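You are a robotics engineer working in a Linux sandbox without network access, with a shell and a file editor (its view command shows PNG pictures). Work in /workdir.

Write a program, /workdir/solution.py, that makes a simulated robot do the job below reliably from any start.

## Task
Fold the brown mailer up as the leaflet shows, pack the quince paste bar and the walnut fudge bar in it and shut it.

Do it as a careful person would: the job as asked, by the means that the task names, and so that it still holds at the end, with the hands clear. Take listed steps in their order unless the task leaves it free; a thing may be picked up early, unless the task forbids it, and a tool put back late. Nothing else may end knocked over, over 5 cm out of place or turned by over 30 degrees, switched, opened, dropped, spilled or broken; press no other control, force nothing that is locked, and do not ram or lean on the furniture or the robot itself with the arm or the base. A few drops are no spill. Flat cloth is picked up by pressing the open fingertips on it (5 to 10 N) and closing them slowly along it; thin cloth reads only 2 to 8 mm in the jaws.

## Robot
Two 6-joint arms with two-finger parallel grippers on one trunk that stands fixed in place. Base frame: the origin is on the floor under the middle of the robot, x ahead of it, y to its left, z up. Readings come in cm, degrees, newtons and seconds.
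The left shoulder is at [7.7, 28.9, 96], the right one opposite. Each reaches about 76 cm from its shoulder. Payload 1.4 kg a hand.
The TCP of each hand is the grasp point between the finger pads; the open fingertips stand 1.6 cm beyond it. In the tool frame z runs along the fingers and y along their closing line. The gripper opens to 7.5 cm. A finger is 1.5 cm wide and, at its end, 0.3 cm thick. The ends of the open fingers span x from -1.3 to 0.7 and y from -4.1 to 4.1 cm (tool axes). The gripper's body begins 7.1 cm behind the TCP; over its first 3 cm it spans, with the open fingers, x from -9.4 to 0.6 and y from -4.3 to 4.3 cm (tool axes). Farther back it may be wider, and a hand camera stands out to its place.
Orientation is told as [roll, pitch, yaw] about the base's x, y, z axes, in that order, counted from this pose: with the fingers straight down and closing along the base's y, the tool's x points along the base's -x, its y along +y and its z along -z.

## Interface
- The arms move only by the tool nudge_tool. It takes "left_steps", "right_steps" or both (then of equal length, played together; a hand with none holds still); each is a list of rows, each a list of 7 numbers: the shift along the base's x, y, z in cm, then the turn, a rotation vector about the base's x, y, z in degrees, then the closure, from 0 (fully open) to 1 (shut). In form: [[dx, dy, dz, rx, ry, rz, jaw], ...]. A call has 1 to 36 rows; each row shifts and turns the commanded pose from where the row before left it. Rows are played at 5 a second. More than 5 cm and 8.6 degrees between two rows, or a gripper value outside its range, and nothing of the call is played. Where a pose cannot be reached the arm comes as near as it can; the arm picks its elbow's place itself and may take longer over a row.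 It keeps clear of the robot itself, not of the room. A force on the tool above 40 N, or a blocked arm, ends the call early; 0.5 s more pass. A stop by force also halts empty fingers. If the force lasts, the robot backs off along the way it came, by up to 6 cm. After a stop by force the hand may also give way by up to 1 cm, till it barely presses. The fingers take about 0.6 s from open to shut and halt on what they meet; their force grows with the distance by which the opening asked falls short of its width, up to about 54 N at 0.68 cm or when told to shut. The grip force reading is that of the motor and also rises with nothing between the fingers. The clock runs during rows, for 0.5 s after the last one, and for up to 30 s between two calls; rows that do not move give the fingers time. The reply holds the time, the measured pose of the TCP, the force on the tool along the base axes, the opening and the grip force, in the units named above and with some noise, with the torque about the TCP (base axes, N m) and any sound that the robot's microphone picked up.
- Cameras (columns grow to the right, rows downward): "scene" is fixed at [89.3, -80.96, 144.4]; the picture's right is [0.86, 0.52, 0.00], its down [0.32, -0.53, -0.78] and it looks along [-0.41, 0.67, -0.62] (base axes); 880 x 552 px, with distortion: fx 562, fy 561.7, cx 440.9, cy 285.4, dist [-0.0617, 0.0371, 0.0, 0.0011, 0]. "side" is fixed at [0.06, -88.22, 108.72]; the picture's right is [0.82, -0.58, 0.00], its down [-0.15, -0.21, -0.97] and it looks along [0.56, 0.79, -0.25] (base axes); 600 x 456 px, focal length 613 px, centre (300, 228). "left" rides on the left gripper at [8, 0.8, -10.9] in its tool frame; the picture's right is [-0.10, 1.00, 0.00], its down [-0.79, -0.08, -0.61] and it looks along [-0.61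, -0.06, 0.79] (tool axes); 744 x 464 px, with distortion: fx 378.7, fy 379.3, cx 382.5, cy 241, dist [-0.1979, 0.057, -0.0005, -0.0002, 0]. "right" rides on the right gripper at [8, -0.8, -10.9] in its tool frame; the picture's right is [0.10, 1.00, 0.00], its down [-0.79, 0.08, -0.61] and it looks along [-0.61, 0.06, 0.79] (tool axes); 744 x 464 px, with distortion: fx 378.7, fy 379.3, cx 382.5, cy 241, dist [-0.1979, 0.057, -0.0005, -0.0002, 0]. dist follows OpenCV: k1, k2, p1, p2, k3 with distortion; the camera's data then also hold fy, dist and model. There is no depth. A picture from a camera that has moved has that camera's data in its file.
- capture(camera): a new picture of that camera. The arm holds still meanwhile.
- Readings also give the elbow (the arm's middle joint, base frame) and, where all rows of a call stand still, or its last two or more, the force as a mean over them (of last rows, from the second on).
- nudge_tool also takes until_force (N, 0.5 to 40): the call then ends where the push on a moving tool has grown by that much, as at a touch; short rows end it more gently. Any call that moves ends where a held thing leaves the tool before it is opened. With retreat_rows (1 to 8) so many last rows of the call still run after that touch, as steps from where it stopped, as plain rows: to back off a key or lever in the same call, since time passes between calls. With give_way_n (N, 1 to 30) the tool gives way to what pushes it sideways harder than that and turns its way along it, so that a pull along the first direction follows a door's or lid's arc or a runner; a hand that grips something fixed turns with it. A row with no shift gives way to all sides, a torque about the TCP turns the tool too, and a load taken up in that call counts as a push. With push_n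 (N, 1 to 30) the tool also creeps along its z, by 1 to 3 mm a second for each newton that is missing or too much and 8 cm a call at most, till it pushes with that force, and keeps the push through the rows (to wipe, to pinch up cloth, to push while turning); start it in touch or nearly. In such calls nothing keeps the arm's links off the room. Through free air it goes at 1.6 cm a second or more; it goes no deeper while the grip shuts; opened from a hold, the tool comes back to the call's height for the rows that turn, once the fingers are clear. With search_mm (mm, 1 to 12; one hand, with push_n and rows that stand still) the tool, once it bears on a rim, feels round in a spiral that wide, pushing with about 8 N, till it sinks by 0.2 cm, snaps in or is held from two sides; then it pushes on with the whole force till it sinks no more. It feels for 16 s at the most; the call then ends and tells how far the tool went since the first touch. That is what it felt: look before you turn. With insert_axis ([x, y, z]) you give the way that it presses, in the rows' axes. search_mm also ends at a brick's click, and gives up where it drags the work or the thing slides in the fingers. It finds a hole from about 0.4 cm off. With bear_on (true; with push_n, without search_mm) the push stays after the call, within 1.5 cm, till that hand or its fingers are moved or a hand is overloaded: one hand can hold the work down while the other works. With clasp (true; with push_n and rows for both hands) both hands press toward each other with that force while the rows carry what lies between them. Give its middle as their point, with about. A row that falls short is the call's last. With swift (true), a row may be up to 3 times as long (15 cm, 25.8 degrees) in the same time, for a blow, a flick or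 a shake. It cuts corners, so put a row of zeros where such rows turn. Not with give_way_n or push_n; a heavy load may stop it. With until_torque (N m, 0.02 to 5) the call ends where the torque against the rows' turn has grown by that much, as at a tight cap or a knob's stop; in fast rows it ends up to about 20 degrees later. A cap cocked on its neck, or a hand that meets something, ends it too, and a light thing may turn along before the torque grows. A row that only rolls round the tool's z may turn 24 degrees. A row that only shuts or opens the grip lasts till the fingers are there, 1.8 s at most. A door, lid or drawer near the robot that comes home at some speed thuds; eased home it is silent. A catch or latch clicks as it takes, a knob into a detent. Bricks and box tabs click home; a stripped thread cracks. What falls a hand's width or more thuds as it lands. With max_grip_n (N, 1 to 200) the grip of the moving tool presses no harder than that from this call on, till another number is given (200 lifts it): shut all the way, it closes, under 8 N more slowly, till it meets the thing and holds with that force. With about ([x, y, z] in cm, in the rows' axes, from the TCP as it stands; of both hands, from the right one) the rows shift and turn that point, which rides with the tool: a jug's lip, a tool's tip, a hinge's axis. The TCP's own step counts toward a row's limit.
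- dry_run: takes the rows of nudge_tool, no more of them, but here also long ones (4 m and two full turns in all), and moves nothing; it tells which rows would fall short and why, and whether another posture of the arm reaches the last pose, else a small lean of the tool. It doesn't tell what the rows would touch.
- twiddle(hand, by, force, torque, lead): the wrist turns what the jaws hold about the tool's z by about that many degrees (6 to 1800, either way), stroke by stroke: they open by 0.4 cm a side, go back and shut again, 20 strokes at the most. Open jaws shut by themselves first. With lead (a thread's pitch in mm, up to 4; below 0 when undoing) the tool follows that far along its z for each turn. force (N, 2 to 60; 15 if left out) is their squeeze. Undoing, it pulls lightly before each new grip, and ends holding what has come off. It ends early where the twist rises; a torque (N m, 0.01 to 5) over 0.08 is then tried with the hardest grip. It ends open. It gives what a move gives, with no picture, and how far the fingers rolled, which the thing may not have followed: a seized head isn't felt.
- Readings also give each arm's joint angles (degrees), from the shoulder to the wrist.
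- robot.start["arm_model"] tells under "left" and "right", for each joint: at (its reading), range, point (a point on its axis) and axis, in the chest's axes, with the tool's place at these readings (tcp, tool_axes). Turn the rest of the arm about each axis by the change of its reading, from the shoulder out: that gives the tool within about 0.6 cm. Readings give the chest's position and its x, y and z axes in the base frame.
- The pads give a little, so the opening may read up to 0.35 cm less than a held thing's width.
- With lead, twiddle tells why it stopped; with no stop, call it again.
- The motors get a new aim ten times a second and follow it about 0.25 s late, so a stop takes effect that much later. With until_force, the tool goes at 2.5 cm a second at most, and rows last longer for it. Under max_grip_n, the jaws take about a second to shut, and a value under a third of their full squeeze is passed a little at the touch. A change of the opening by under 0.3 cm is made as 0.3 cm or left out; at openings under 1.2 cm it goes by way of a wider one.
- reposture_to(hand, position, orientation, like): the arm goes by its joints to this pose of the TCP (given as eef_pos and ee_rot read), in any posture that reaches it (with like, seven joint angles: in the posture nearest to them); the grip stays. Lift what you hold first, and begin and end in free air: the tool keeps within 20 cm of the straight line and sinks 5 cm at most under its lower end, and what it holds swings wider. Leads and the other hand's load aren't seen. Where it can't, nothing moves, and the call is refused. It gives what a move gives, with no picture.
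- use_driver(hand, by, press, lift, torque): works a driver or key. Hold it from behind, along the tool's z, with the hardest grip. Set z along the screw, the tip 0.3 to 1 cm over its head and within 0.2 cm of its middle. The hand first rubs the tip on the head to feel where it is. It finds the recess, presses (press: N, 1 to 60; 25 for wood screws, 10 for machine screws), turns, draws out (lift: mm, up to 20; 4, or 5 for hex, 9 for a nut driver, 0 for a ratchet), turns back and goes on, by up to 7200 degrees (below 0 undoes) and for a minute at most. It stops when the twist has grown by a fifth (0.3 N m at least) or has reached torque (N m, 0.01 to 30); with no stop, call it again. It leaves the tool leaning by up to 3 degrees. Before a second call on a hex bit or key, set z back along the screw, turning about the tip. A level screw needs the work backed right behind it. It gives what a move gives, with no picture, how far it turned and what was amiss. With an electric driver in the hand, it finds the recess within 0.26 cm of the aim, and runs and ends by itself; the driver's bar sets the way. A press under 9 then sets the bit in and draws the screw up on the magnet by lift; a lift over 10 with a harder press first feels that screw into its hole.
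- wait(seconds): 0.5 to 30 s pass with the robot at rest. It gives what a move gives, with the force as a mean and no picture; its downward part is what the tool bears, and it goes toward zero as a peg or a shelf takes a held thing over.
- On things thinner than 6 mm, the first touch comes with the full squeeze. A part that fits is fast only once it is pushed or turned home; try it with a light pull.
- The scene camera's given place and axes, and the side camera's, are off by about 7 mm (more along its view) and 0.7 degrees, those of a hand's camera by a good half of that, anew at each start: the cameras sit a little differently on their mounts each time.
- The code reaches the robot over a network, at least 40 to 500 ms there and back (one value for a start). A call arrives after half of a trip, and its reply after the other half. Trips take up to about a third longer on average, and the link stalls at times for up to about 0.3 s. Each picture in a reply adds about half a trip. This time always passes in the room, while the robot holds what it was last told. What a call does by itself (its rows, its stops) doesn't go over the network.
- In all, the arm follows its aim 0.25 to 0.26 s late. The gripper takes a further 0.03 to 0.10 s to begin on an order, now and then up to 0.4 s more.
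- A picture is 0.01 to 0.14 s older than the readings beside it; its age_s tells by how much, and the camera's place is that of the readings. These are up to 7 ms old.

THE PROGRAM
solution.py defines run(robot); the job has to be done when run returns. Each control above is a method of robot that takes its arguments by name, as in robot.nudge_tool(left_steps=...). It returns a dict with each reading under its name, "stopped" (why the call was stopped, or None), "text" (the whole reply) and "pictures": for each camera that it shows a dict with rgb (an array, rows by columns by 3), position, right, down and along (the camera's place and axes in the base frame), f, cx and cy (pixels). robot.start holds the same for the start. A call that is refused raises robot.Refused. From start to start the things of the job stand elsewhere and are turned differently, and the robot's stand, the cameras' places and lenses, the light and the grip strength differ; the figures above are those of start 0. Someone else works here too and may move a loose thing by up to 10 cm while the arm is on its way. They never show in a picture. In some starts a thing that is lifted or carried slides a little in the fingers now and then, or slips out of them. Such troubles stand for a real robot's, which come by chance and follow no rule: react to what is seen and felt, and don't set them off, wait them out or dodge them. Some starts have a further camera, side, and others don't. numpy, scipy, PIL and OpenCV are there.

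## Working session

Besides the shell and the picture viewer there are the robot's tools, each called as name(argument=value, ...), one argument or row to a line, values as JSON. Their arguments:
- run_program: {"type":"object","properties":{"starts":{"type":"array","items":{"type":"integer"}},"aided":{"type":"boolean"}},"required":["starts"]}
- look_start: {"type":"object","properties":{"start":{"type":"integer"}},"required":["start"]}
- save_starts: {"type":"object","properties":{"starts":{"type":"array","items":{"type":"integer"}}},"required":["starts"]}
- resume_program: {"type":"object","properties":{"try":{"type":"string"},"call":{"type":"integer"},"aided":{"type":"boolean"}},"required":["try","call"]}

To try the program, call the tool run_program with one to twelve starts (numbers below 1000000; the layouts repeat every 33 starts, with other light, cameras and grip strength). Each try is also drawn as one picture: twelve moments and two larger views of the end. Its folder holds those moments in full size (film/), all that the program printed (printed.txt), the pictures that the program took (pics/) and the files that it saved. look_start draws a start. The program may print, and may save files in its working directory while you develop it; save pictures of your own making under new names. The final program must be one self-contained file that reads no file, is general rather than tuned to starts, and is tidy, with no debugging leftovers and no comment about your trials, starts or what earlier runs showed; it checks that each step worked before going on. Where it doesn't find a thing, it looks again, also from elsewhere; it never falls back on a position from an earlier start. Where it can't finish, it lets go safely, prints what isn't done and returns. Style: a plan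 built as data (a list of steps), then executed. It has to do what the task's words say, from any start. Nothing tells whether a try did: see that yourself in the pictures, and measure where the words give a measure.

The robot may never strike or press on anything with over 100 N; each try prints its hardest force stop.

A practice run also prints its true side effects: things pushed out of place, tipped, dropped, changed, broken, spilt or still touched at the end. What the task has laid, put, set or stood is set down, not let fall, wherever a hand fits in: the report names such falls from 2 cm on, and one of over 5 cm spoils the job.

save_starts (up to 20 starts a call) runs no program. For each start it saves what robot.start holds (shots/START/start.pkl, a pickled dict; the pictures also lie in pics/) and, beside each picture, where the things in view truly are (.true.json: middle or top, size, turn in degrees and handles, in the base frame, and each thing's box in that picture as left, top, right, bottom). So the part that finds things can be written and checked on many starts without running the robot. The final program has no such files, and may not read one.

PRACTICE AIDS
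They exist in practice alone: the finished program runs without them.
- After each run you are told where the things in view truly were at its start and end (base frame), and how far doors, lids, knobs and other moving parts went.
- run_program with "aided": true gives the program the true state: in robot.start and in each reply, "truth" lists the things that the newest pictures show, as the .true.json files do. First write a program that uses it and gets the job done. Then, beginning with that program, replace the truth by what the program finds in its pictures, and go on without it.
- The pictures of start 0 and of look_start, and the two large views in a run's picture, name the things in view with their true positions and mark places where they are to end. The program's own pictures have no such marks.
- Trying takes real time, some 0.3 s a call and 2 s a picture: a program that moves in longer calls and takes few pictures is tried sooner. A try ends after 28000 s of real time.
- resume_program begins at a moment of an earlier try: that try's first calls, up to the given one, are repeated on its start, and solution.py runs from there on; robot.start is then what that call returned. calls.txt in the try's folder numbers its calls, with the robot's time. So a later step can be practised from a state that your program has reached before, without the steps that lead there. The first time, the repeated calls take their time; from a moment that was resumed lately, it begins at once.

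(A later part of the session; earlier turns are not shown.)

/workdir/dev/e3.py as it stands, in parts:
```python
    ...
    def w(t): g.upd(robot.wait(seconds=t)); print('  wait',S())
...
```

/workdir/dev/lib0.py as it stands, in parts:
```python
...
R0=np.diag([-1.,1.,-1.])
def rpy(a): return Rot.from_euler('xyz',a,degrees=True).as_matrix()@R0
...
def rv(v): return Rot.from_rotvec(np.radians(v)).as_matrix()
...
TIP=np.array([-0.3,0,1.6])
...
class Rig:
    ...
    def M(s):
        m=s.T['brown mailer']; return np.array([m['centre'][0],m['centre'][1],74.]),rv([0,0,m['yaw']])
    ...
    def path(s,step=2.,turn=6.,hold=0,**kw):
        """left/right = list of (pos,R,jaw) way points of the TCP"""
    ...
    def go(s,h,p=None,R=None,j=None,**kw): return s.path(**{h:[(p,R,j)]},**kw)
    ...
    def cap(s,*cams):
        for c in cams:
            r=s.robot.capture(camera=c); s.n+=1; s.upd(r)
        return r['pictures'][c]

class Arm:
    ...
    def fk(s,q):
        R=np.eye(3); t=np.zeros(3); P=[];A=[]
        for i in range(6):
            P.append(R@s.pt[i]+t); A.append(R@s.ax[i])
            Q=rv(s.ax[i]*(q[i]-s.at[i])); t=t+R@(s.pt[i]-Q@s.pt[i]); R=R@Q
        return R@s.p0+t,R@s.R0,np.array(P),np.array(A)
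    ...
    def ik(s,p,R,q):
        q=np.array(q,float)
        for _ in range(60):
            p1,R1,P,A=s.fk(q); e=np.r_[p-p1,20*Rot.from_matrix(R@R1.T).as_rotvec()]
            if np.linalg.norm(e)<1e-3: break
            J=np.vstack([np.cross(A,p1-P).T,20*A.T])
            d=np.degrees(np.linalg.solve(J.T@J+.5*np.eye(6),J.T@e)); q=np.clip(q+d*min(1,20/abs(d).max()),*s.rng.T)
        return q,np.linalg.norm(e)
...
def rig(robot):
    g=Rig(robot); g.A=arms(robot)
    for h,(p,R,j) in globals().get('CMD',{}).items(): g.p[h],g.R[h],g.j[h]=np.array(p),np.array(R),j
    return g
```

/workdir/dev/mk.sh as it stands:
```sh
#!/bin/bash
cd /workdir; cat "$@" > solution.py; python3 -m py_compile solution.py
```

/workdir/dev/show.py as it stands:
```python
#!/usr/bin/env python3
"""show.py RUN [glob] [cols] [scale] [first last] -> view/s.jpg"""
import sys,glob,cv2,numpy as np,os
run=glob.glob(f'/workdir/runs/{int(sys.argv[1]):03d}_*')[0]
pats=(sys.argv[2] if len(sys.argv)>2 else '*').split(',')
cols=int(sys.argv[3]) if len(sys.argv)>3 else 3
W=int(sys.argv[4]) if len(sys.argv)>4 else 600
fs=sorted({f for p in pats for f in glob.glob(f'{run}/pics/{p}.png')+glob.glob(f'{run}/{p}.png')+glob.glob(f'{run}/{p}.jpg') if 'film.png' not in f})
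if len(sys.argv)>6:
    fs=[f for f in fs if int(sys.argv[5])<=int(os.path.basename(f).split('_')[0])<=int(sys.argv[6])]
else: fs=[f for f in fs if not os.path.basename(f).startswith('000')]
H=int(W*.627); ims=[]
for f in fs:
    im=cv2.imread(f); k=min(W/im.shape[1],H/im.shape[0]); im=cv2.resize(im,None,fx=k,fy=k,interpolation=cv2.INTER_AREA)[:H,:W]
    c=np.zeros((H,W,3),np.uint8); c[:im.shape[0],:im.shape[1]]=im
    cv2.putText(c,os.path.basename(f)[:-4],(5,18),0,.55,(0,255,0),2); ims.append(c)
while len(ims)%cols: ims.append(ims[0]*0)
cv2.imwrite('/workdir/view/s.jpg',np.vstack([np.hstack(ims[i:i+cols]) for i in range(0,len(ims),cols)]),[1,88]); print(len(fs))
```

View /workdir/view/tops.jpg

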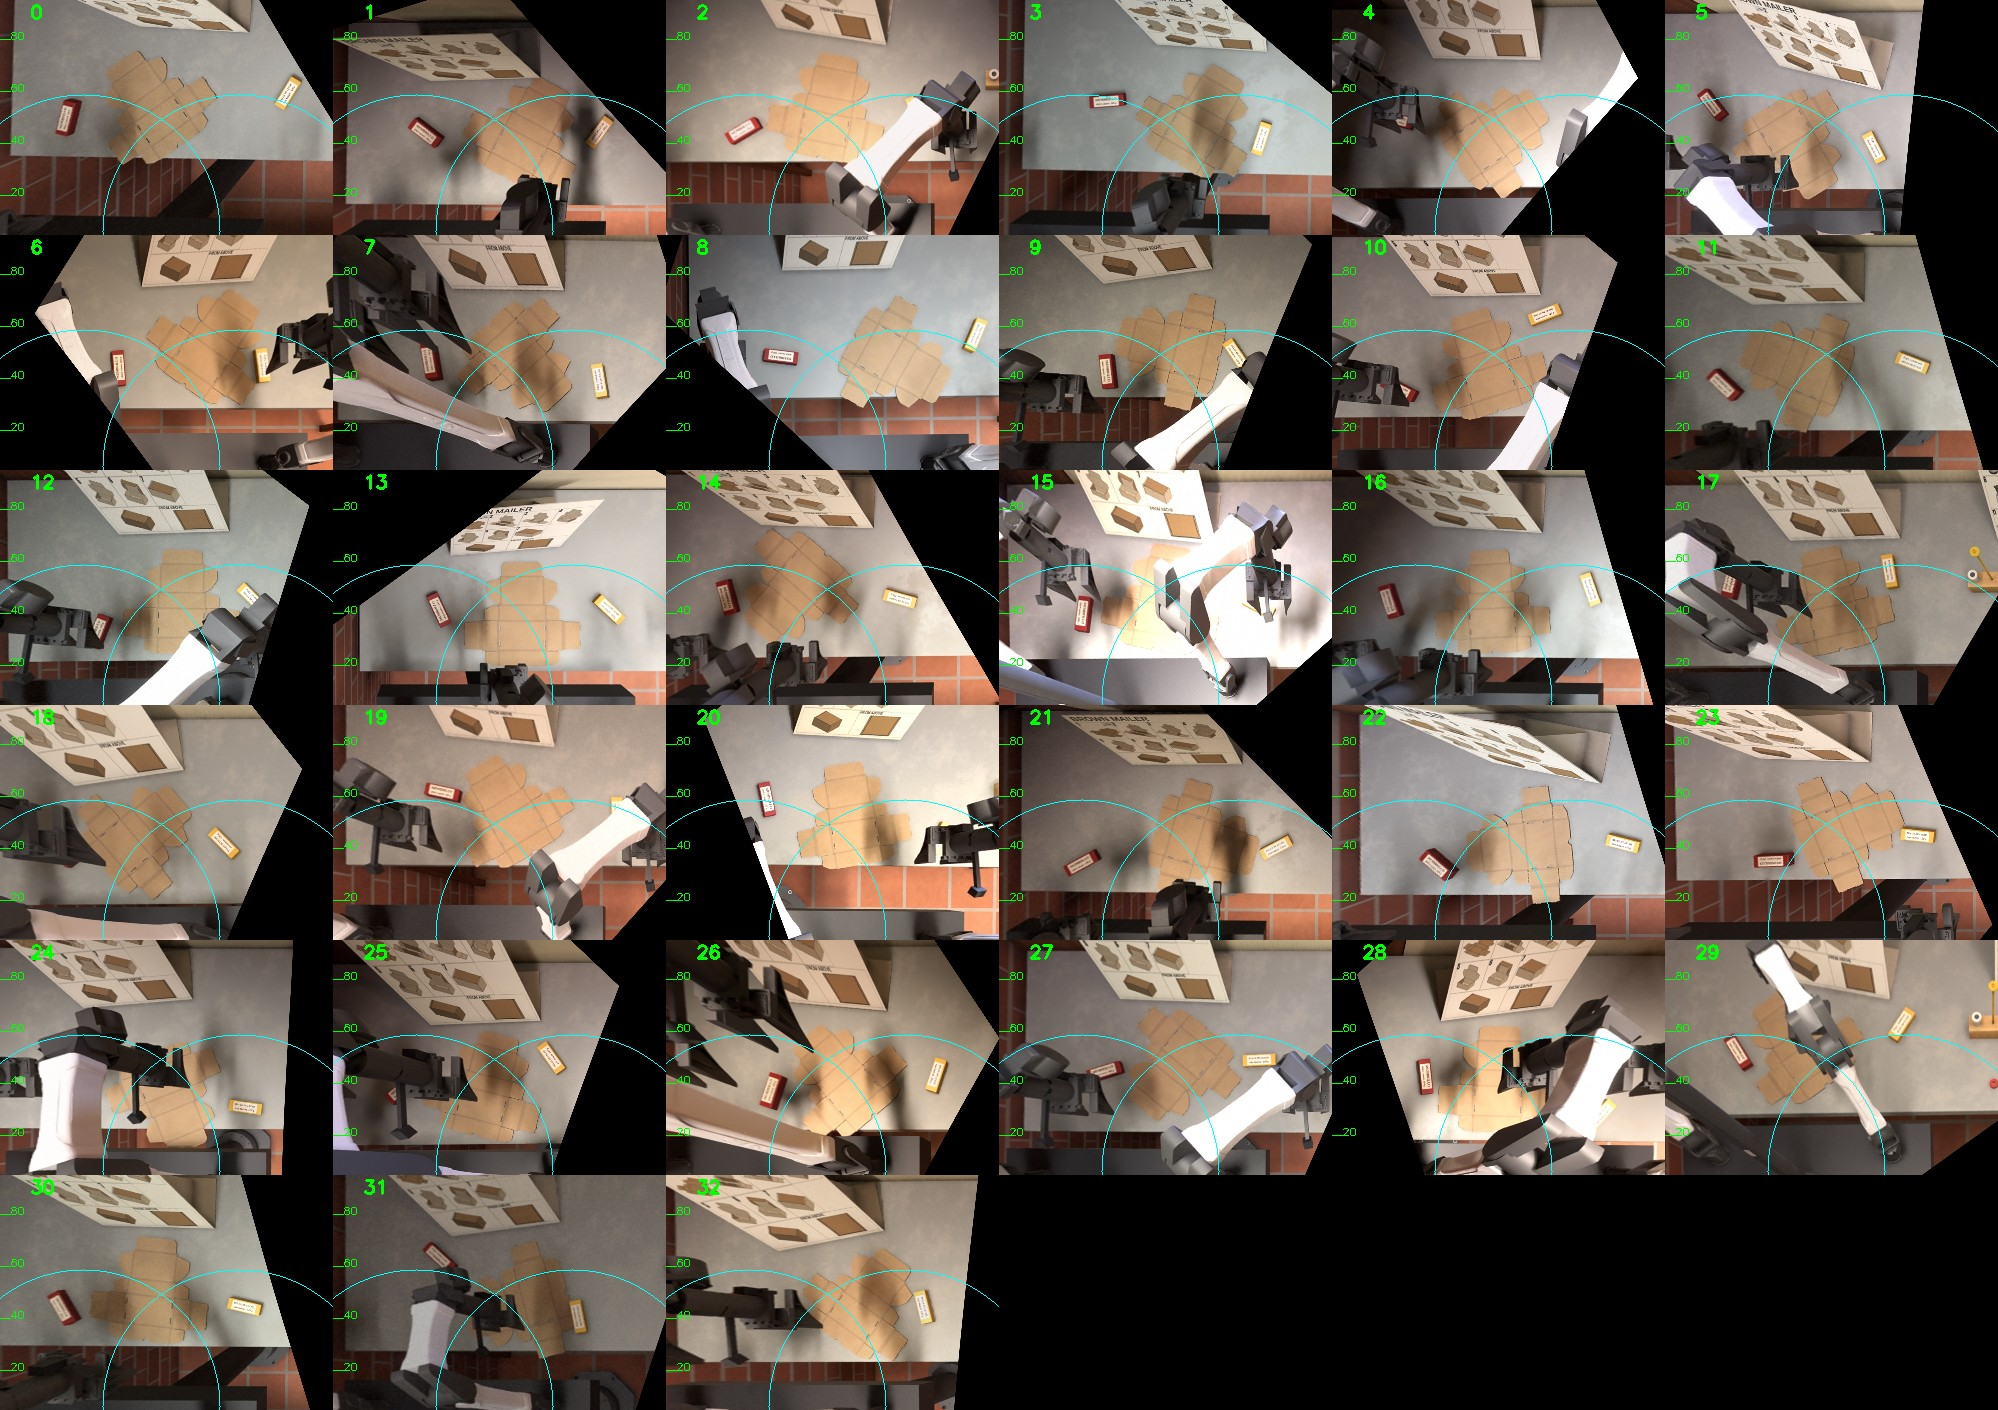

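```bash
cd /workdir; cat > dev/e4.py <<'EOF'
def run(robot):
    g=rig(robot)
    c,Rm=g.M(); rng=np.random.default_rng(1)
    data=[]
    home={'left':np.array([30,38,98.]),'right':np.array([30,-38,98.])}
    g.path(left=[(home['left'],R0,0)],right=[(home['right'],R0,0)],step=4)
    p=g.cap('scene'); data.append(('scene',p,dict(g.r),dict(g.T)))
    for h,sg in(('left',1),('right',-1)):
        n=0
        while n<16:
            tip=np.array([rng.uniform(28,50),sg*rng.uniform(-4,18),rng.uniform(77,92)])
            R=rv([sg*rng.uniform(-40,5),rng.uniform(-35,5),0])@rv([0,0,-sg*rng.uniform(-20,70)])@R0
            pos=tip-R@TIP
            q,e=g.A[h].ik(pos,R,np.array(g.r[h+'_joint angles'])[Arm.J])
            cam=pos+R@[8,0,-10.9]; d=R@[-.61,0,.79]; look=cam+d*(74-cam[2])/d[2]
            wr=pos+R@[-4.3,0,-18]
            if e>.01 or d[2]>-.45 or np.linalg.norm(look[:2]-(c+Rm@[0,7,0])[:2])>15 or min(cam[0],wr[0])<22 or cam[2]<80: continue
            g.go(h,pos,R,[0,1,.5][n%3],step=3,hold=2); n+=1
            p=g.cap(h); data.append((h,p,{k:v for k,v in g.r.items() if k not in('pictures',)},dict(g.T)))
        g.go(h,home[h],R0,0,step=4)
    pickle.dump((data,robot.start['arm_model'],robot.start['chest position']),open('data.pkl','wb'))
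EOF
dev/mk.sh dev/lib0.py dev/e4.py
```

```text
(no output)
```

run_program(
  starts=[30],
  aided=true,
)

```text
start 30: the program ran to its end; ended at 120 s after 68 calls; force stops 0; side effects: none; picture: runs/022_start30/film.png
truly, at the start (base frame, cm): brown mailer middle [41.5, 4.7, 74.1], turned -96.0 degrees; quince paste bar middle [42.7, 35.6, 74.9], turned -150.0 degrees; brown mailer inside top [41.9, 4.7, 74.3], turned -96.0 degrees; walnut fudge bar middle [43.7, -32.4, 74.8], turned -103.0 degrees; brown mailer right front ear middle [31.8, -5.8, 74.1], turned to -0.0 degrees (shut 90.0, open 0.0); brown mailer right wall top middle [39.8, -11.0, 74.1], turned to 0.0 degrees (shut 90.0, open 0.0); brown mailer right inner wall middle [39.5, -14.3, 74.1], turned to 0.0 degrees (shut 90.0, open 0.0); brown mailer right outer wall middle [40.2, -7.6, 74.1], turned to -0.0 degrees (shut 90.0, open 0.0); brown mailer left front ear middle [34.2, 17.1, 74.1], turned to -0.0 degrees (shut 90.0, open 0.0); brown mailer front wall middle [32.9, 5.7, 74.1], turned to 0.0 degrees (shut 90.0, open 0.0); brown mailer right back ear middle [48.8, -7.6, 74.1], turned to 0.0 degrees (shut 90.0, open 0.0); brown mailer left outer wall middle [42.8, 17.1, 74.1], turned to -0.0 degrees (shut 90.0, open 0.0); brown mailer left wall top middle [43.2, 20.4, 74.1], turned to 0.0 degrees (shut 90.0, open 0.0); brown mailer left inner wall middle [43.5, 23.7, 74.1], turned to 0.0 degrees (shut 90.0, open 0.0); brown mailer back wall middle [50.2, 3.8, 74.1], turned to -0.0 degrees (shut 90.0, open 0.0); brown mailer left back ear middle [51.3, 15.3, 74.1], turned to 0.0 degrees (shut 90.0, open 0.0)
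truly, at the end (base frame, cm): brown mailer middle [41.5, 4.7, 74.1], turned -96.0 degrees; quince paste bar middle [42.7, 35.6, 74.9], turned -150.0 degrees; brown mailer inside top [41.9, 4.7, 74.3], turned -96.0 degrees; walnut fudge bar middle [43.7, -32.4, 74.8], turned -103.0 degrees; brown mailer left inner wall middle [43.5, 23.7, 74.1], turned to 0.0 degrees (shut 90.0, open 0.0); brown mailer left front ear middle [34.2, 17.1, 74.1], turned to -0.0 degrees (shut 90.0, open 0.0); brown mailer left wall top middle [43.2, 20.4, 74.1], turned to 0.0 degrees (shut 90.0, open 0.0); brown mailer left outer wall middle [42.8, 17.1, 74.1], turned to -0.0 degrees (shut 90.0, open 0.0); brown mailer right inner wall middle [39.5, -14.3, 74.1], turned to 0.0 degrees (shut 90.0, open 0.0); neck gasket middle [37.6, -66.0, 74.3], turned -90.0 degrees; brown mailer right wall top middle [39.8, -11.0, 74.1], turned to 0.0 degrees (shut 90.0, open 0.0); brown mailer left back ear middle [51.3, 15.3, 74.1], turned to 0.0 degrees (shut 90.0, open 0.0); brown mailer right outer wall middle [40.2, -7.6, 74.1], turned to -0.0 degrees (shut 90.0, open 0.0); brown mailer front wall middle [32.9, 5.7, 74.1], turned to 0.0 degrees (shut 90.0, open 0.0); brown mailer right front ear middle [31.8, -5.8, 74.1], turned to -0.0 degrees (shut 90.0, open 0.0); level sleeve middle [57.6, -60.0, 77.5], turned -90.0 degrees
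truly, parts that move: brown mailer right front ear turns from 90 (shut) to 0 (open) degrees: -0 at the start, -0 to -0 on the way, -0 at the end; brown mailer right wall top turns from 90 (shut) to 0 (open) degrees: 0 at the start, 0 to 0 on the way, 0 at the end; brown mailer right inner wall turns from 90 (shut) to 0 (open) degrees: 0 at the start, 0 to 0 on the way, 0 at the end; brown mailer right outer wall turns from 90 (shut) to 0 (open) degrees: -0 at the start, -0 to -0 on the way, -0 at the end; brown mailer left front ear turns from 90 (shut) to 0 (open) degrees: -0 at the start, -0 to -0 on the way, -0 at the end; brown mailer front wall turns from 90 (shut) to 0 (open) degrees: 0 at the start, 0 to 0 on the way, 0 at the end; brown mailer right back ear turns from 90 (shut) to 0 (open) degrees: 0 at the start, 0 to 0 on the way, 0 at the end; brown mailer left outer wall turns from 90 (shut) to 0 (open) degrees: -0 at the start, -0 to -0 on the way, -0 at the end
```

```bash
cd /workdir; ls runs/022_start30; python3 dev/show.py 22 '*left,*right' 6 330
```

```text
calls.txt
data.pkl
film
film.png
log.pkl
pics
printed.txt
solution.py
32
```

View /workdir/view/s.jpg

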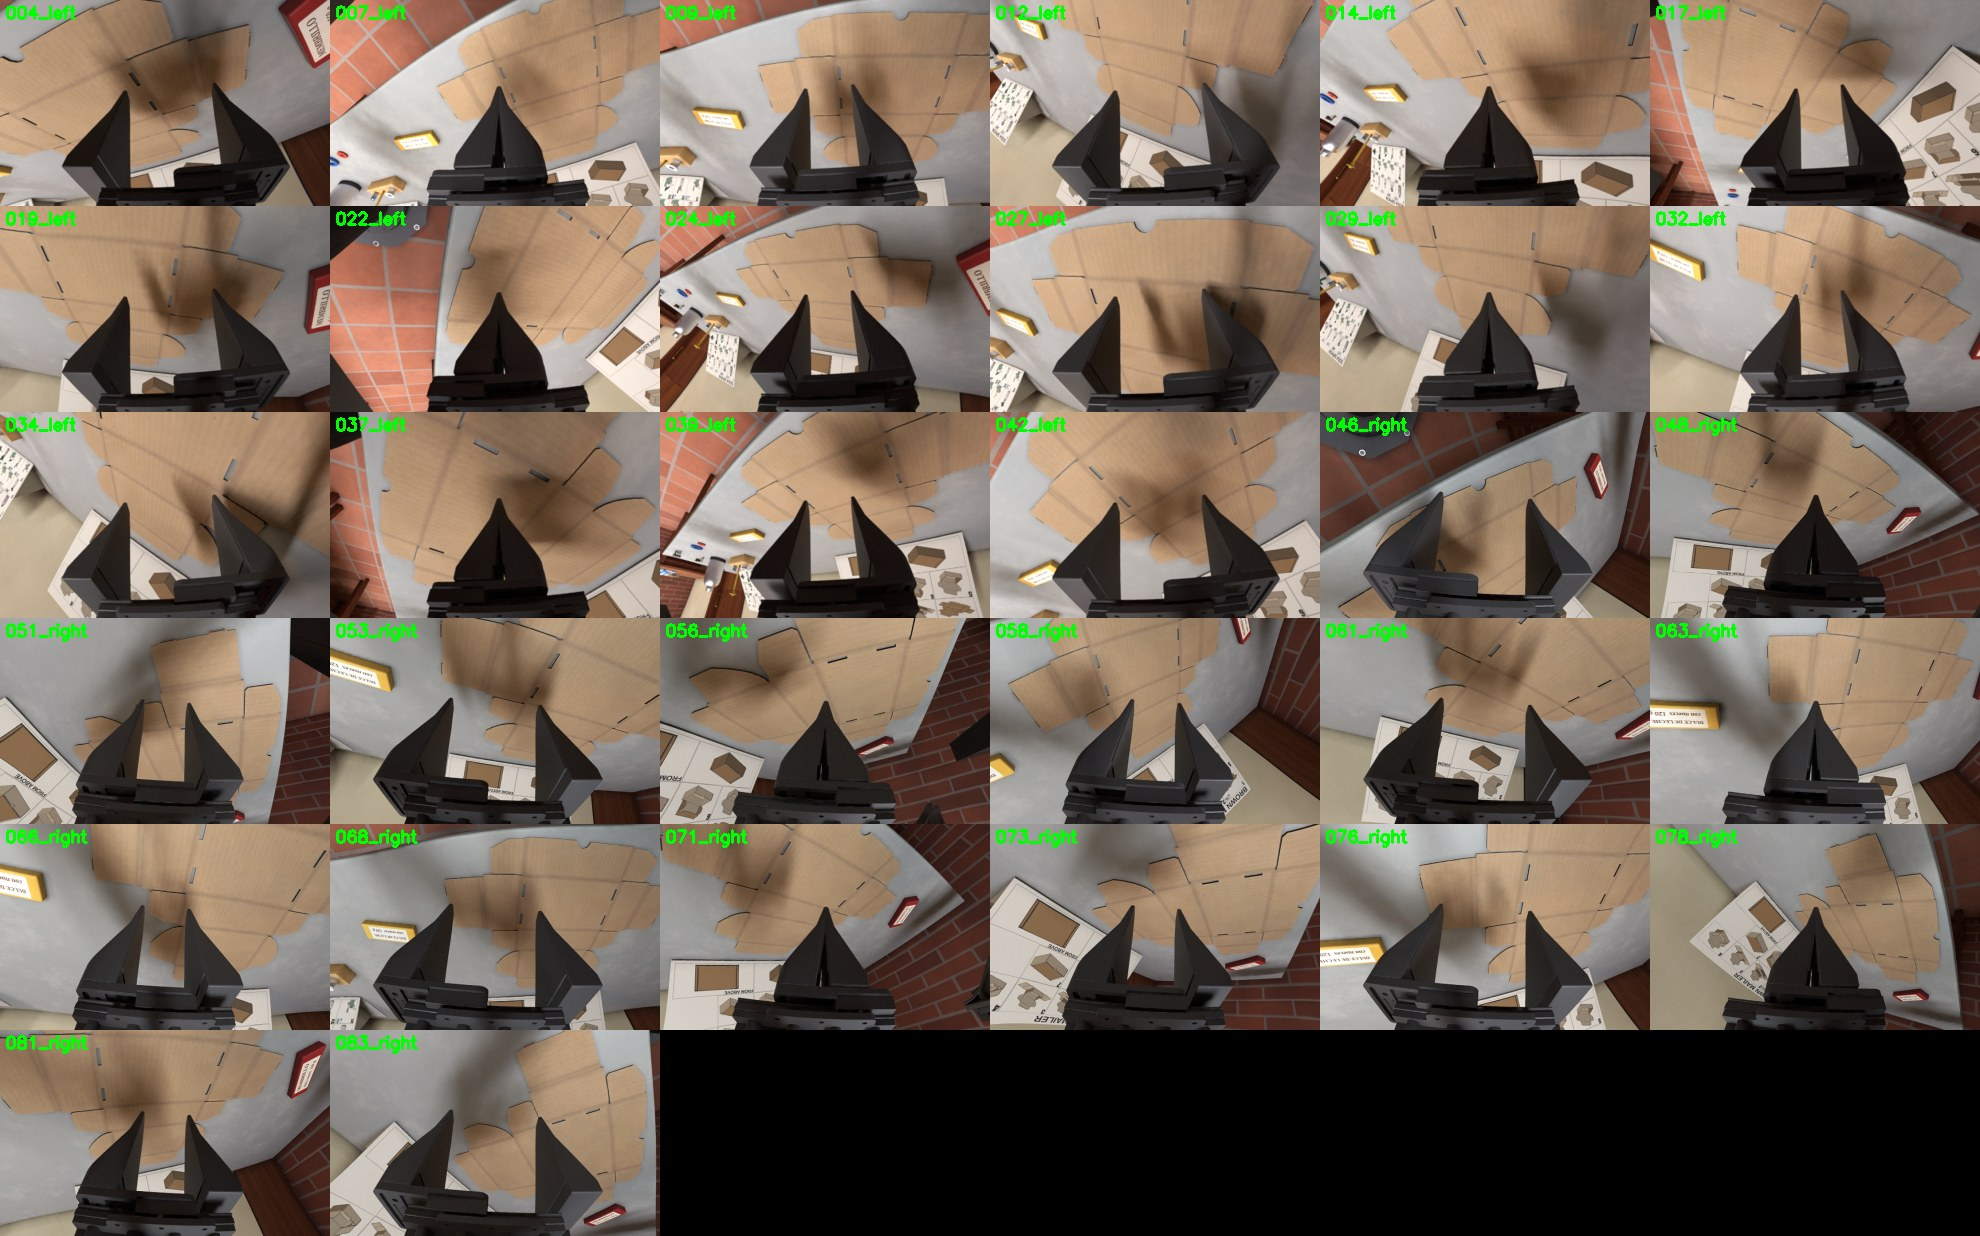

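```bash
cd /workdir; cat > dev/fit0.py <<'EOF'
import pickle,numpy as np,cv2,sys
exec(open('/workdir/dev/lib0.py').read())
from scipy.ndimage import map_coordinates, gaussian_filter1d
def proj(p,C,Rc,P):
    q=(P-C)@Rc; z=np.maximum(q[...,2],1e-3); x=q[...,0]/z; y=q[...,1]/z
    k=p.get('dist',np.zeros(5)); r2=np.minimum(x*x+y*y,4)
    f=1+k[0]*r2+k[1]*r2*r2
    return np.stack([(x*f+2*k[2]*x*y+k[3]*(r2+2*x*x))*p['f']+p['cx'],(y*f+k[2]*(r2+2*y*y)+2*k[3]*x*y)*p.get('fy',p['f'])+p['cy']],-1)
def camof(p):
    u,_,vt=np.linalg.svd(np.stack([p['right'],p['down'],p['along']],1)); return np.array(p['position'],float),u@vt
HALF=[(0,-10.75),(.7,-11.05),(1,-11.75),(9,-11.75),(9,-11.5),(12,-11.45),(14.2,-10.1),(14.2,-5.8),(15.42,-5.65),(16.1,-5.35),(22,-5.05),(22,5.05),(16.1,5.35),(15.42,5.65),(14.2,5.8),(14.2,10.1),(12,11.45),(8.6,11.7),(9.5,12.6),(10.8,13.5),(12.2,15),(13.35,16.9),(13.35,20.2),(8.22,22.1),(7.75,22.7),(7.75,26.2),(7.2,27.6),(5.75,28.2),(0,28.2)]
def samples(half,ds=.4):
    poly=np.array(half+[(-u,v) for u,v in half[-2:0:-1]]); P=[];N=[]
    for a,b in zip(poly,np.roll(poly,-1,0)):
        L=np.linalg.norm(b-a); n=max(1,int(L/ds)); t=(b-a)/L
        for s in (np.arange(n)+.5)/n: P.append(a+s*(b-a)); N.append([t[1],-t[0]])
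    return np.array(P),np.array(N)
def brown(rgb):
    f=cv2.GaussianBlur(rgb.astype(np.float32),(0,0),.7); return (f[...,0]-f[...,2])/(f.sum(2)+30),f.mean(2)
def fit(p,c,Rm,half=HALF,th=.27,C=None,Rc=None):
    if C is None: C,Rc=camof(p)
    B,Lum=brown(p['rgb']); P2,N2=samples(half)
    P=c+np.c_[P2,P2[:,0]*0]@Rm.T; N=np.c_[N2,N2[:,0]*0]@Rm.T
    P[:,2]+=th*(((C-P)*N).sum(1)<0)
    for rad in (40,30,20,12,8,5,4,3,3):
        x=proj(p,C,Rc,P); t=proj(p,C,Rc,P+.05*np.cross([0,0,1],N))-x; t/=np.linalg.norm(t,axis=1)[:,None]+1e-9
        n=np.c_[t[:,1],-t[:,0]]; n*=np.sign(((proj(p,C,Rc,P+.05*N)-x)*n).sum(1))[:,None]
        s=np.arange(-rad-4,rad+4.1,.5); X=x[:,None]+s[None,:,None]*n[:,None]
        b=map_coordinates(B,[X[...,1],X[...,0]],order=1,cval=np.nan); l=map_coordinates(Lum,[X[...,1],X[...,0]],order=1,cval=np.nan)
        gr=np.nan_to_num(b[:,6:-10]-b[:,10:-6],nan=-1); ok=(np.nan_to_num(l[:,16:])>70)&(np.nan_to_num(b[:,:-16])>.08)&(np.nan_to_num(b[:,16:])<.09)
        gr=np.where(ok,gr,0); i=gr.argmax(1); r=np.arange(len(i)); good=(gr[r,i]>.04)&(i>0)&(i<gr.shape[1]-1)&(((P-C)@Rc)[:,2]>3)
        i=np.clip(i,1,gr.shape[1]-2); a0,a1,a2=gr[r,i-1],gr[r,i],gr[r,i+1]; d=s[8:-8][i]+.25*(a0-a2)/np.minimum(a0-2*a1+a2,-1e-6)
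        J=np.zeros((len(P),6))
        for k in range(3):
            e=np.eye(3)[k]
            J[:,k]=((proj(p,C+.01*e,Rc,P)-x)*n).sum(1)/.01; J[:,3+k]=((proj(p,C,rv(.01*e)@Rc,P)-x)*n).sum(1)/.01
        dx=np.zeros(6)
        for it in range(8):
            res=d-J@dx; w=good/(1+(res/max(.7,rad/4*.8**it))**2)
            dx=np.linalg.solve(J.T@(J*w[:,None])+np.eye(6)*rad*.3,J.T@(w*d))
        C=C+dx[:3]; Rc=rv(dx[3:])@Rc
    scale=np.linalg.norm(proj(p,C,Rc,P+.05*N)-proj(p,C,Rc,P),axis=1)/.05
    return C,Rc,good,res,scale,J.T@(J*w[:,None])
def truthpose(T):
    geo={'right inner wall':(19.11,0),'left inner wall':(-19.11,0),'tuck flap':(0,25.44),'front wall':(0,-8.69),'back wall':(0,8.71),'lid':(0,17.25),'left outer wall':(-12.39,0),'right outer wall':(12.39,0)}
    A=[(0,0)];B=[T['brown mailer']['centre'][:2]]
    for s,n in((1,'right'),(-1,'left')):
        geo[n+' back ear']=(s*11.49,8.57); geo[n+' front ear']=(s*11.49,-8.56); geo[n+' wall top']=(s*15.78,0); geo[n+' lid wing']=(s*10.46,17.3)
    for k,v in geo.items():
        if 'brown mailer '+k in T: A.append(v); B.append(T['brown mailer '+k]['centre'][:2])
    A=np.array(A)@[1,1j];B=np.array(B)@[1,1j]; r=((B-B.mean())*np.conj(A-A.mean())).sum(); r/=abs(r); o=B.mean()-r*A.mean()
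    return np.array([o.real,o.imag,74.]),rv([0,0,np.degrees(np.angle(r))])
if __name__=='__main__':
    data,am,ch=pickle.load(open('runs/022_start30/data.pkl','rb'))
    c,Rm=truthpose(data[-1][3]); print(c,np.degrees(np.arctan2(Rm[1,0],Rm[0,0])))
    k=25; U,V=np.meshgrid(np.arange(-24,24,1/k),np.arange(30,-13.5,-1/k)); G=c+np.stack([U,V,U*0+.27],-1)@Rm.T
    acc=np.zeros(U.shape+(3,)); W=np.zeros(U.shape)
    for h,p,r,T in data:
        C,Rc,good,res,sc,H=fit(p,c,Rm); C0,R0_=camof(p)
        print(h,good.sum(),'%.2f'%np.median(abs(res[good])),C-C0,np.degrees(Rot.from_matrix(Rc@R0_.T).as_rotvec()))
        if h=='scene' or good.sum()<100: continue
        q=proj(p,C,Rc,G).astype(np.float32); im=cv2.remap(p['rgb'],q[...,0],q[...,1],cv2.INTER_CUBIC)
        m=cv2.erode((cv2.GaussianBlur(p['rgb'],(0,0),3).mean(2)>80).astype(np.float32),np.ones((9,9)))
        d=np.linalg.norm(G-C,axis=2); w=cv2.remap(m,q[...,0],q[...,1],cv2.INTER_LINEAR)*((C[2]-74)/d)**6/d**2*(((G-C)@Rc)[...,2]>.5*d)
        acc+=im*w[...,None]; W+=w
    im=(acc/(W[...,None]+1e-15)).astype(np.uint8)[...,::-1].copy(); cv2.imwrite('view/avg.png',im)
EOF
python3 dev/fit0.py
```

```text
[41.51  4.73 74.  ] -96.08994897532627
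scene 385 0.21 [-0.21  0.63  0.83] [-0.55  0.37  0.6 ]
left 215 0.19 [0.1  0.54 0.18] [ 0.22  1.67 -0.08]
left 244 0.24 [ 0.44  0.6  -0.02] [1.07 1.15 0.15]
left 254 0.33 [0.32 0.64 0.04] [ 1.15  1.46 -0.24]
left 220 0.32 [0.11 0.13 0.39] [-0.19  1.49  0.2 ]
left 171 0.31 [0.44 0.75 0.07] [ 0.79  1.64 -0.32]
left 247 0.29 [0.39 0.16 0.08] [ 0.22  2.1  -0.38]
left 197 0.29 [0.14 0.38 0.18] [ 0.29  1.68 -0.16]
left 212 0.31 [0.42 0.58 0.16] [1.34 1.57 0.03]
left 243 0.18 [-0.02  0.22  0.16] [-0.2   1.3  -0.07]
left 155 0.18 [0.34 0.57 0.22] [0.34 1.34 0.24]
left 179 0.39 [0.14 0.17 0.3 ] [0.02 1.51 0.09]
left 255 0.17 [ 0.3   0.71 -0.15] [ 1.11  1.54 -0.13]
left 132 0.15 [0.22 0.23 0.14] [0.03 1.63 0.22]
left 212 0.28 [0.41 0.58 0.14] [0.4  1.84 0.13]
left 250 0.32 [ 0.13  0.57 -0.01] [ 0.8   1.37 -0.03]
left 209 0.41 [0.6  0.77 0.1 ] [ 0.65  1.77 -0.06]
right 138 0.23 [-0.15  0.81  0.47] [ 0.84 -1.03 -3.16]
right 266 0.19 [-0.94  1.31  0.12] [ 2.64 -1.22 -3.28]
right 215 0.25 [-1.58  0.63 -0.38] [ 2.07 -2.85 -3.31]
right 189 0.35 [-0.4   1.39 -0.13] [ 2.51 -2.56 -3.41]
right 236 0.19 [-1.17  0.48  0.24] [ 1.16 -1.28 -2.88]
right 213 0.26 [-0.2   0.64  0.57] [ 1.46 -1.17 -3.05]
right 214 0.24 [-0.77  1.27 -0.07] [ 2.82 -2.04 -3.18]
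right 228 0.21 [-0.34  1.02 -0.01] [ 0.74 -2.35 -3.24]
right 176 0.42 [-0.29  1.3  -0.17] [ 1.05 -2.69 -3.83]
right 293 0.31 [-0.17  1.35 -0.22] [ 1.36 -2.66 -3.65]
right 259 0.24 [-0.97  1.21  0.3 ] [ 1.69 -1.29 -3.08]
right 257 0.21 [-1.14  0.68  0.11] [ 2.08 -1.75 -2.72]
right 214 0.37 [-0.19  1.03  0.12] [ 1.17 -2.31 -3.32]
right 325 0.26 [-1.36  1.05 -0.57] [ 3.74 -2.45 -2.73]
right 221 0.32 [-0.51  1.26  0.26] [ 2.18 -1.66 -3.01]
right 300 0.25 [-1.39  0.91 -0.43] [ 1.91 -2.99 -3.23]
```

View /workdir/view/avg.png

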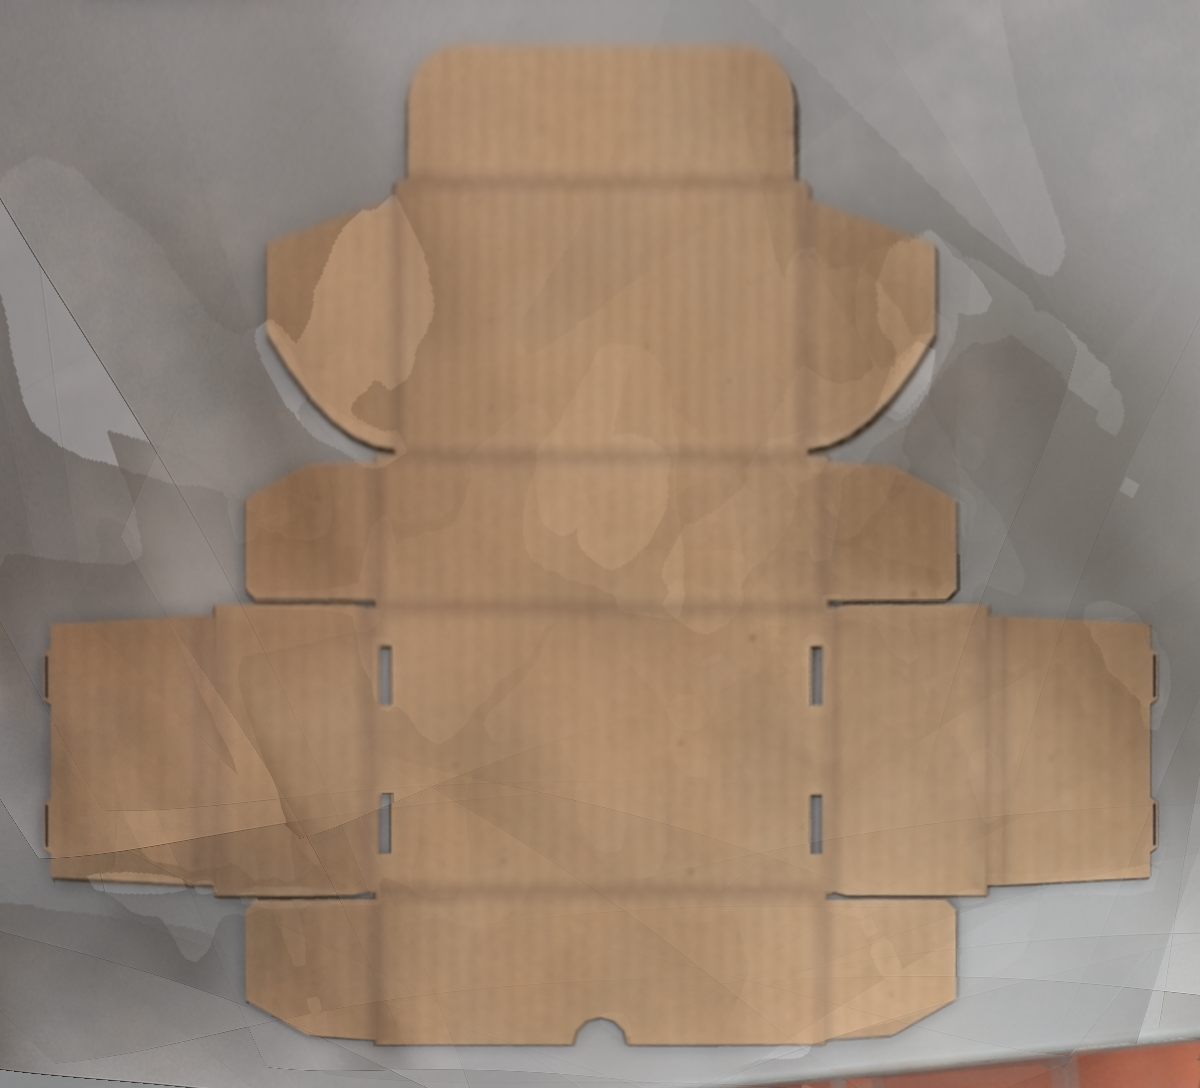

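```bash
cd /workdir; cat > dev/fit1.py <<'EOF'
exec(open('/workdir/dev/fit0.py').read().split("if __name__")[0])
H2=[(0,-10.72),(.6,-10.93),(.95,-11.3),(1.07,-11.78),(8.95,-11.78),(9,-11.62),(11.75,-11.42),(14.2,-10.05),(14.2,-6.25),(13.9,-5.97),(13.9,-5.8),(15.42,-5.8),(15.45,-5.42),(22,-5.1),(22,-4.05),(22.3,-3.85),(22.3,-2.1),(22,-1.9),(22,1.9),(22.3,2.1),(22.3,3.85),(22,4.05),(22,5.1),(15.45,5.42),(15.42,5.8),(13.9,5.8),(13.9,5.97),(14.2,6.25),(14.2,10.05),(11.75,11.42),(9,11.62),(8.3,11.85),(9.4,12.3),(10.6,13.15),(12,14.85),(13.36,16.9),(13.36,20.3),(8.22,22.1),(8.15,22.7),(7.72,22.7),(7.72,26.2),(7.45,27.2),(6.72,27.95),(5.72,28.22),(0,28.22)]
if __name__=='__main__':
    data,am,ch=pickle.load(open('runs/022_start30/data.pkl','rb'))
    c,Rm=truthpose(data[-1][3]); P2,N2=samples(H2); S=[];out=[]
    for h,p,r,T in data[1:]:
        C,Rc,good,res,sc,H=fit(p,c,Rm,H2)
        S.append(np.where(good&(sc>8),res/sc,np.nan)); out.append((h,C,Rc,H,r,camof(p)))
    pickle.dump((out,am,ch),open('dev/poses.pkl','wb'))
    m=np.nanmedian(S,0)
    for a,b in zip(H2,H2[1:]):
        a=np.array(a);b=np.array(b); L=np.linalg.norm(b-a)
        if L<.9: continue
        Q=np.c_[abs(P2[:,0]),P2[:,1]]; s=(Q-a)@(b-a)/L**2; d=abs((Q-a)@[[0,1],[-1,0]]@(b-a))/L; k=(d<.01)&(s>0)&(s<1)
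        print(a,b,'%.3f %.3f'%(np.nanmedian(m[k&(s<=.5)]),np.nanmedian(m[k&(s>=.5)])))
EOF
python3 dev/fit1.py 2>/dev/null
cat > dev/fit2.py <<'EOF'
exec(open('/workdir/dev/lib0.py').read())
out,am,ch=pickle.load(open('dev/poses.pkl','rb'))
def sk(v): return np.array([[0,-v[2],v[1]],[v[2],0,-v[0]],[-v[1],v[0],0]])
for hand in('left','right'):
    A=Arm(am[hand],np.array(ch)); rows=[]
    for h,C,Rc,H,r,(C0,R0c) in out:
        if h!=hand: continue
        q=np.array(r[h+'_joint angles'])[A.J]; p,R,P,Ax=A.fk(q)
        dw=Rot.from_matrix(Rc@R0c.T).as_rotvec(); tip=np.array(r[h+'_eef_pos'])+rpy(r[h+'_ee_rot'])@TIP
        y=np.r_[C-C0+np.cross(dw,tip-C0),np.degrees(dw)]
        J=np.vstack([np.cross(Ax,tip-P).T*np.pi/180,Ax.T])
        Mn=np.block([[R,-sk(tip-C0)@R*np.pi/180],[np.zeros((3,3)),R]])
        com=[(P[1]+P[2])/2,(P[2]+P[3])/2,P[4],p+R@[-4,0,-10]]; ms=[1.3,.9,.6,.8]; first=[1,2,4,5]
        tau=np.array([sum(np.cross(cm-P[i],[0,0,-m*.0981])@Ax[i] for cm,m,f in zip(com,ms,first) if f>=i) for i in range(6)])
        rows.append((y,J,Mn,tau,q,p-np.array(r[h+'_eef_pos'])))
    print(hand,'fk-read',np.std([r[5] for r in rows],0),np.mean([r[5] for r in rows],0)); print('tau',np.mean([r[3] for r in rows],0),np.std([r[3] for r in rows],0))
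    Y=np.array([r[0] for r in rows]); print('raw mean',Y.mean(0),'std',Y.std(0))
    w=np.tile([1/.05]*3+[1/.15]*3,len(rows))
    for name,f,pr in(('q',lambda r:r[1],[2]*6),('q+mount',lambda r:np.c_[r[1],r[2]],[2]*6+[.3]*3+[.4]*3),('q+mount+base',lambda r:np.c_[r[1],r[2],np.eye(6)],[2]*6+[.3]*3+[.4]*3+[.3]*3+[.3]*3),
        ('q+mount+grav',lambda r:np.c_[r[1],r[2],r[1]*r[3]],[2]*6+[.3]*3+[.4]*3+[.2]*3+[1]*3),('q+mount+scale',lambda r:np.c_[r[1],r[2],r[1]*(r[4]-A.at)],[2]*6+[.3]*3+[.4]*3+[.03]*6),
        ('q+mount+grav+scale',lambda r:np.c_[r[1],r[2],r[1]*r[3],r[1]*(r[4]-A.at)],[2]*6+[.3]*3+[.4]*3+[.2]*3+[1]*3+[.03]*6)):
        X=np.vstack([f(r) for r in rows]); x=np.linalg.solve((X.T*w**2)@X+np.diag(1/np.array(pr)**2),(X.T*w**2)@Y.ravel())
        e=(Y.ravel()-X@x).reshape(-1,6); print(name,'rms',np.sqrt((e**2).mean(0)),'\n    ',x)
EOF
python3 dev/fit2.py
```

```text
[  1.07 -11.78] [  8.95 -11.78] 0.001 0.001
[  9.   -11.62] [ 11.75 -11.42] -0.027 -0.019
[ 11.75 -11.42] [ 14.2  -10.05] -0.025 -0.031
[ 14.2  -10.05] [14.2  -6.25] 0.005 0.010
[13.9 -5.8] [15.42 -5.8 ] 0.003 0.007
[15.45 -5.42] [22.  -5.1] -0.004 -0.002
[22.  -5.1] [22.   -4.05] 0.011 0.027
[22.3  -3.85] [22.3 -2.1] -0.029 -0.035
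[22.  -1.9] [22.   1.9] 0.012 0.018
[22.3  2.1] [22.3   3.85] -0.024 -0.016
[22.    4.05] [22.   5.1] 0.021 0.014
[22.   5.1] [15.45  5.42] -0.004 -0.017
[15.42  5.8 ] [13.9  5.8] 0.004 0.009
[14.2   6.25] [14.2  10.05] 0.015 0.017
[14.2  10.05] [11.75 11.42] -0.032 -0.032
[11.75 11.42] [ 9.   11.62] -0.031 -0.041
[ 8.3  11.85] [ 9.4 12.3] nan -0.127
[ 9.4 12.3] [10.6  13.15] -0.042 0.022
[10.6  13.15] [12.   14.85] 0.076 0.132
[12.   14.85] [13.36 16.9 ] 0.145 0.109
[13.36 16.9 ] [13.36 20.3 ] 0.022 0.023
[13.36 20.3 ] [ 8.22 22.1 ] 0.006 0.013
[ 7.72 22.7 ] [ 7.72 26.2 ] 0.006 -0.005
[ 7.72 26.2 ] [ 7.45 27.2 ] -0.004 -0.010
[ 7.45 27.2 ] [ 6.72 27.95] -0.034 -0.030
[ 6.72 27.95] [ 5.72 28.22] -0.009 -0.001
[ 5.72 28.22] [ 0.   28.22] 0.005 0.003
left fk-read [0.02 0.02 0.02] [-0.01  0.    0.01]
tau [ 0.    8.73  4.69  0.53  0.06 -0.  ] [0.   1.57 0.3  0.17 0.11 0.01]
raw mean [-0.04  0.59 -0.15  0.47  1.51 -0.04] std [0.13 0.28 0.15 0.47 0.21 0.16]
q rms [0.11 0.25 0.13 0.18 0.19 0.14] 
     [-0.83  0.71 -0.85  1.78 -0.58 -0.77]
q+mount rms [0.11 0.2  0.12 0.15 0.2  0.13] 
     [-0.85 -0.09 -0.33  2.15 -0.8  -0.79 -0.23  0.01  0.4  -0.2  -0.12 -0.  ]
q+mount+base rms [0.09 0.11 0.11 0.12 0.15 0.14] 
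     [-0.21 -0.05  0.67  1.61 -1.02 -0.2  -0.03  0.01  0.12 -0.09 -0.33  0.01  0.84  0.2   0.17  0.2  -0.51  0.09]
q+mount+grav rms [0.1  0.19 0.11 0.2  0.16 0.13] 
     [-0.87 -0.51 -0.43  1.91 -0.77 -0.81 -0.24  0.01  0.47 -0.2  -0.16  0.01  0.    0.04  0.01  0.79 -0.64 -0.16]
q+mount+scale rms [0.12 0.15 0.12 0.17 0.19 0.19] 
     [-0.83  0.44 -0.77  2.14 -0.84 -0.82 -0.13  0.02  0.23 -0.23 -0.31  0.02 -0.01 -0.    0.   -0.    0.   -0.  ]
q+mount+grav+scale rms [0.11 0.15 0.12 0.17 0.16 0.18] 
     [-0.86 -1.46 -1.26  2.35 -0.86 -0.85 -0.13  0.02  0.33 -0.23 -0.29  0.02  0.    0.26  0.09  0.01 -0.07 -0.53 -0.01 -0.02  0.01 -0.    0.   -0.  ]
right fk-read [0.02 0.02 0.02] [0.   0.   0.02]
tau [ 0.    8.32  4.76  0.54  0.04 -0.  ] [0.   1.36 0.29 0.23 0.12 0.01]
raw mean [-0.1   0.87  0.53  1.81 -2.02 -3.2 ] std [0.36 0.24 0.25 0.78 0.64 0.27]
q rms [0.31 0.22 0.19 0.32 0.41 0.21] 
     [ 0.87 -2.06  2.2  -3.03  0.32  4.27]
q+mount rms [0.11 0.15 0.16 0.16 0.31 0.24] 
     [ 0.41 -1.24  2.29 -3.37  0.19  3.69  0.03  0.49 -0.45  0.02 -0.69 -0.  ]
q+mount+base rms [0.06 0.05 0.06 0.12 0.15 0.19] 
     [-0.13  0.09  0.02 -2.47 -0.25  3.04 -0.22  0.4  -0.4   0.08 -0.42 -0.02 -0.99 -0.12 -0.04 -0.12 -0.36 -0.27]
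q+mount+grav rms [0.08 0.13 0.1  0.27 0.26 0.24] 
     [ 0.37 -3.07  2.87 -3.32  0.02  3.67 -0.05  0.5  -0.27  0.18 -0.49 -0.01  0.    0.15 -0.05 -0.09  1.54  0.5 ]
q+mount+scale rms [0.08 0.09 0.11 0.26 0.29 0.27] 
     [ 0.4  -2.12  2.87 -3.42  0.04  3.75 -0.12  0.5  -0.25  0.19 -0.51 -0.01  0.01  0.01 -0.    0.   -0.01  0.  ]
q+mount+grav+scale rms [0.07 0.09 0.1  0.24 0.28 0.26] 
     [ 0.39 -2.11  3.98 -3.56 -0.01  3.75 -0.11  0.5  -0.24  0.24 -0.5  -0.01  0.   -0.   -0.24  1.42  0.84  0.83  0.01  0.02 -0.    0.02 -0.    0.  ]
```

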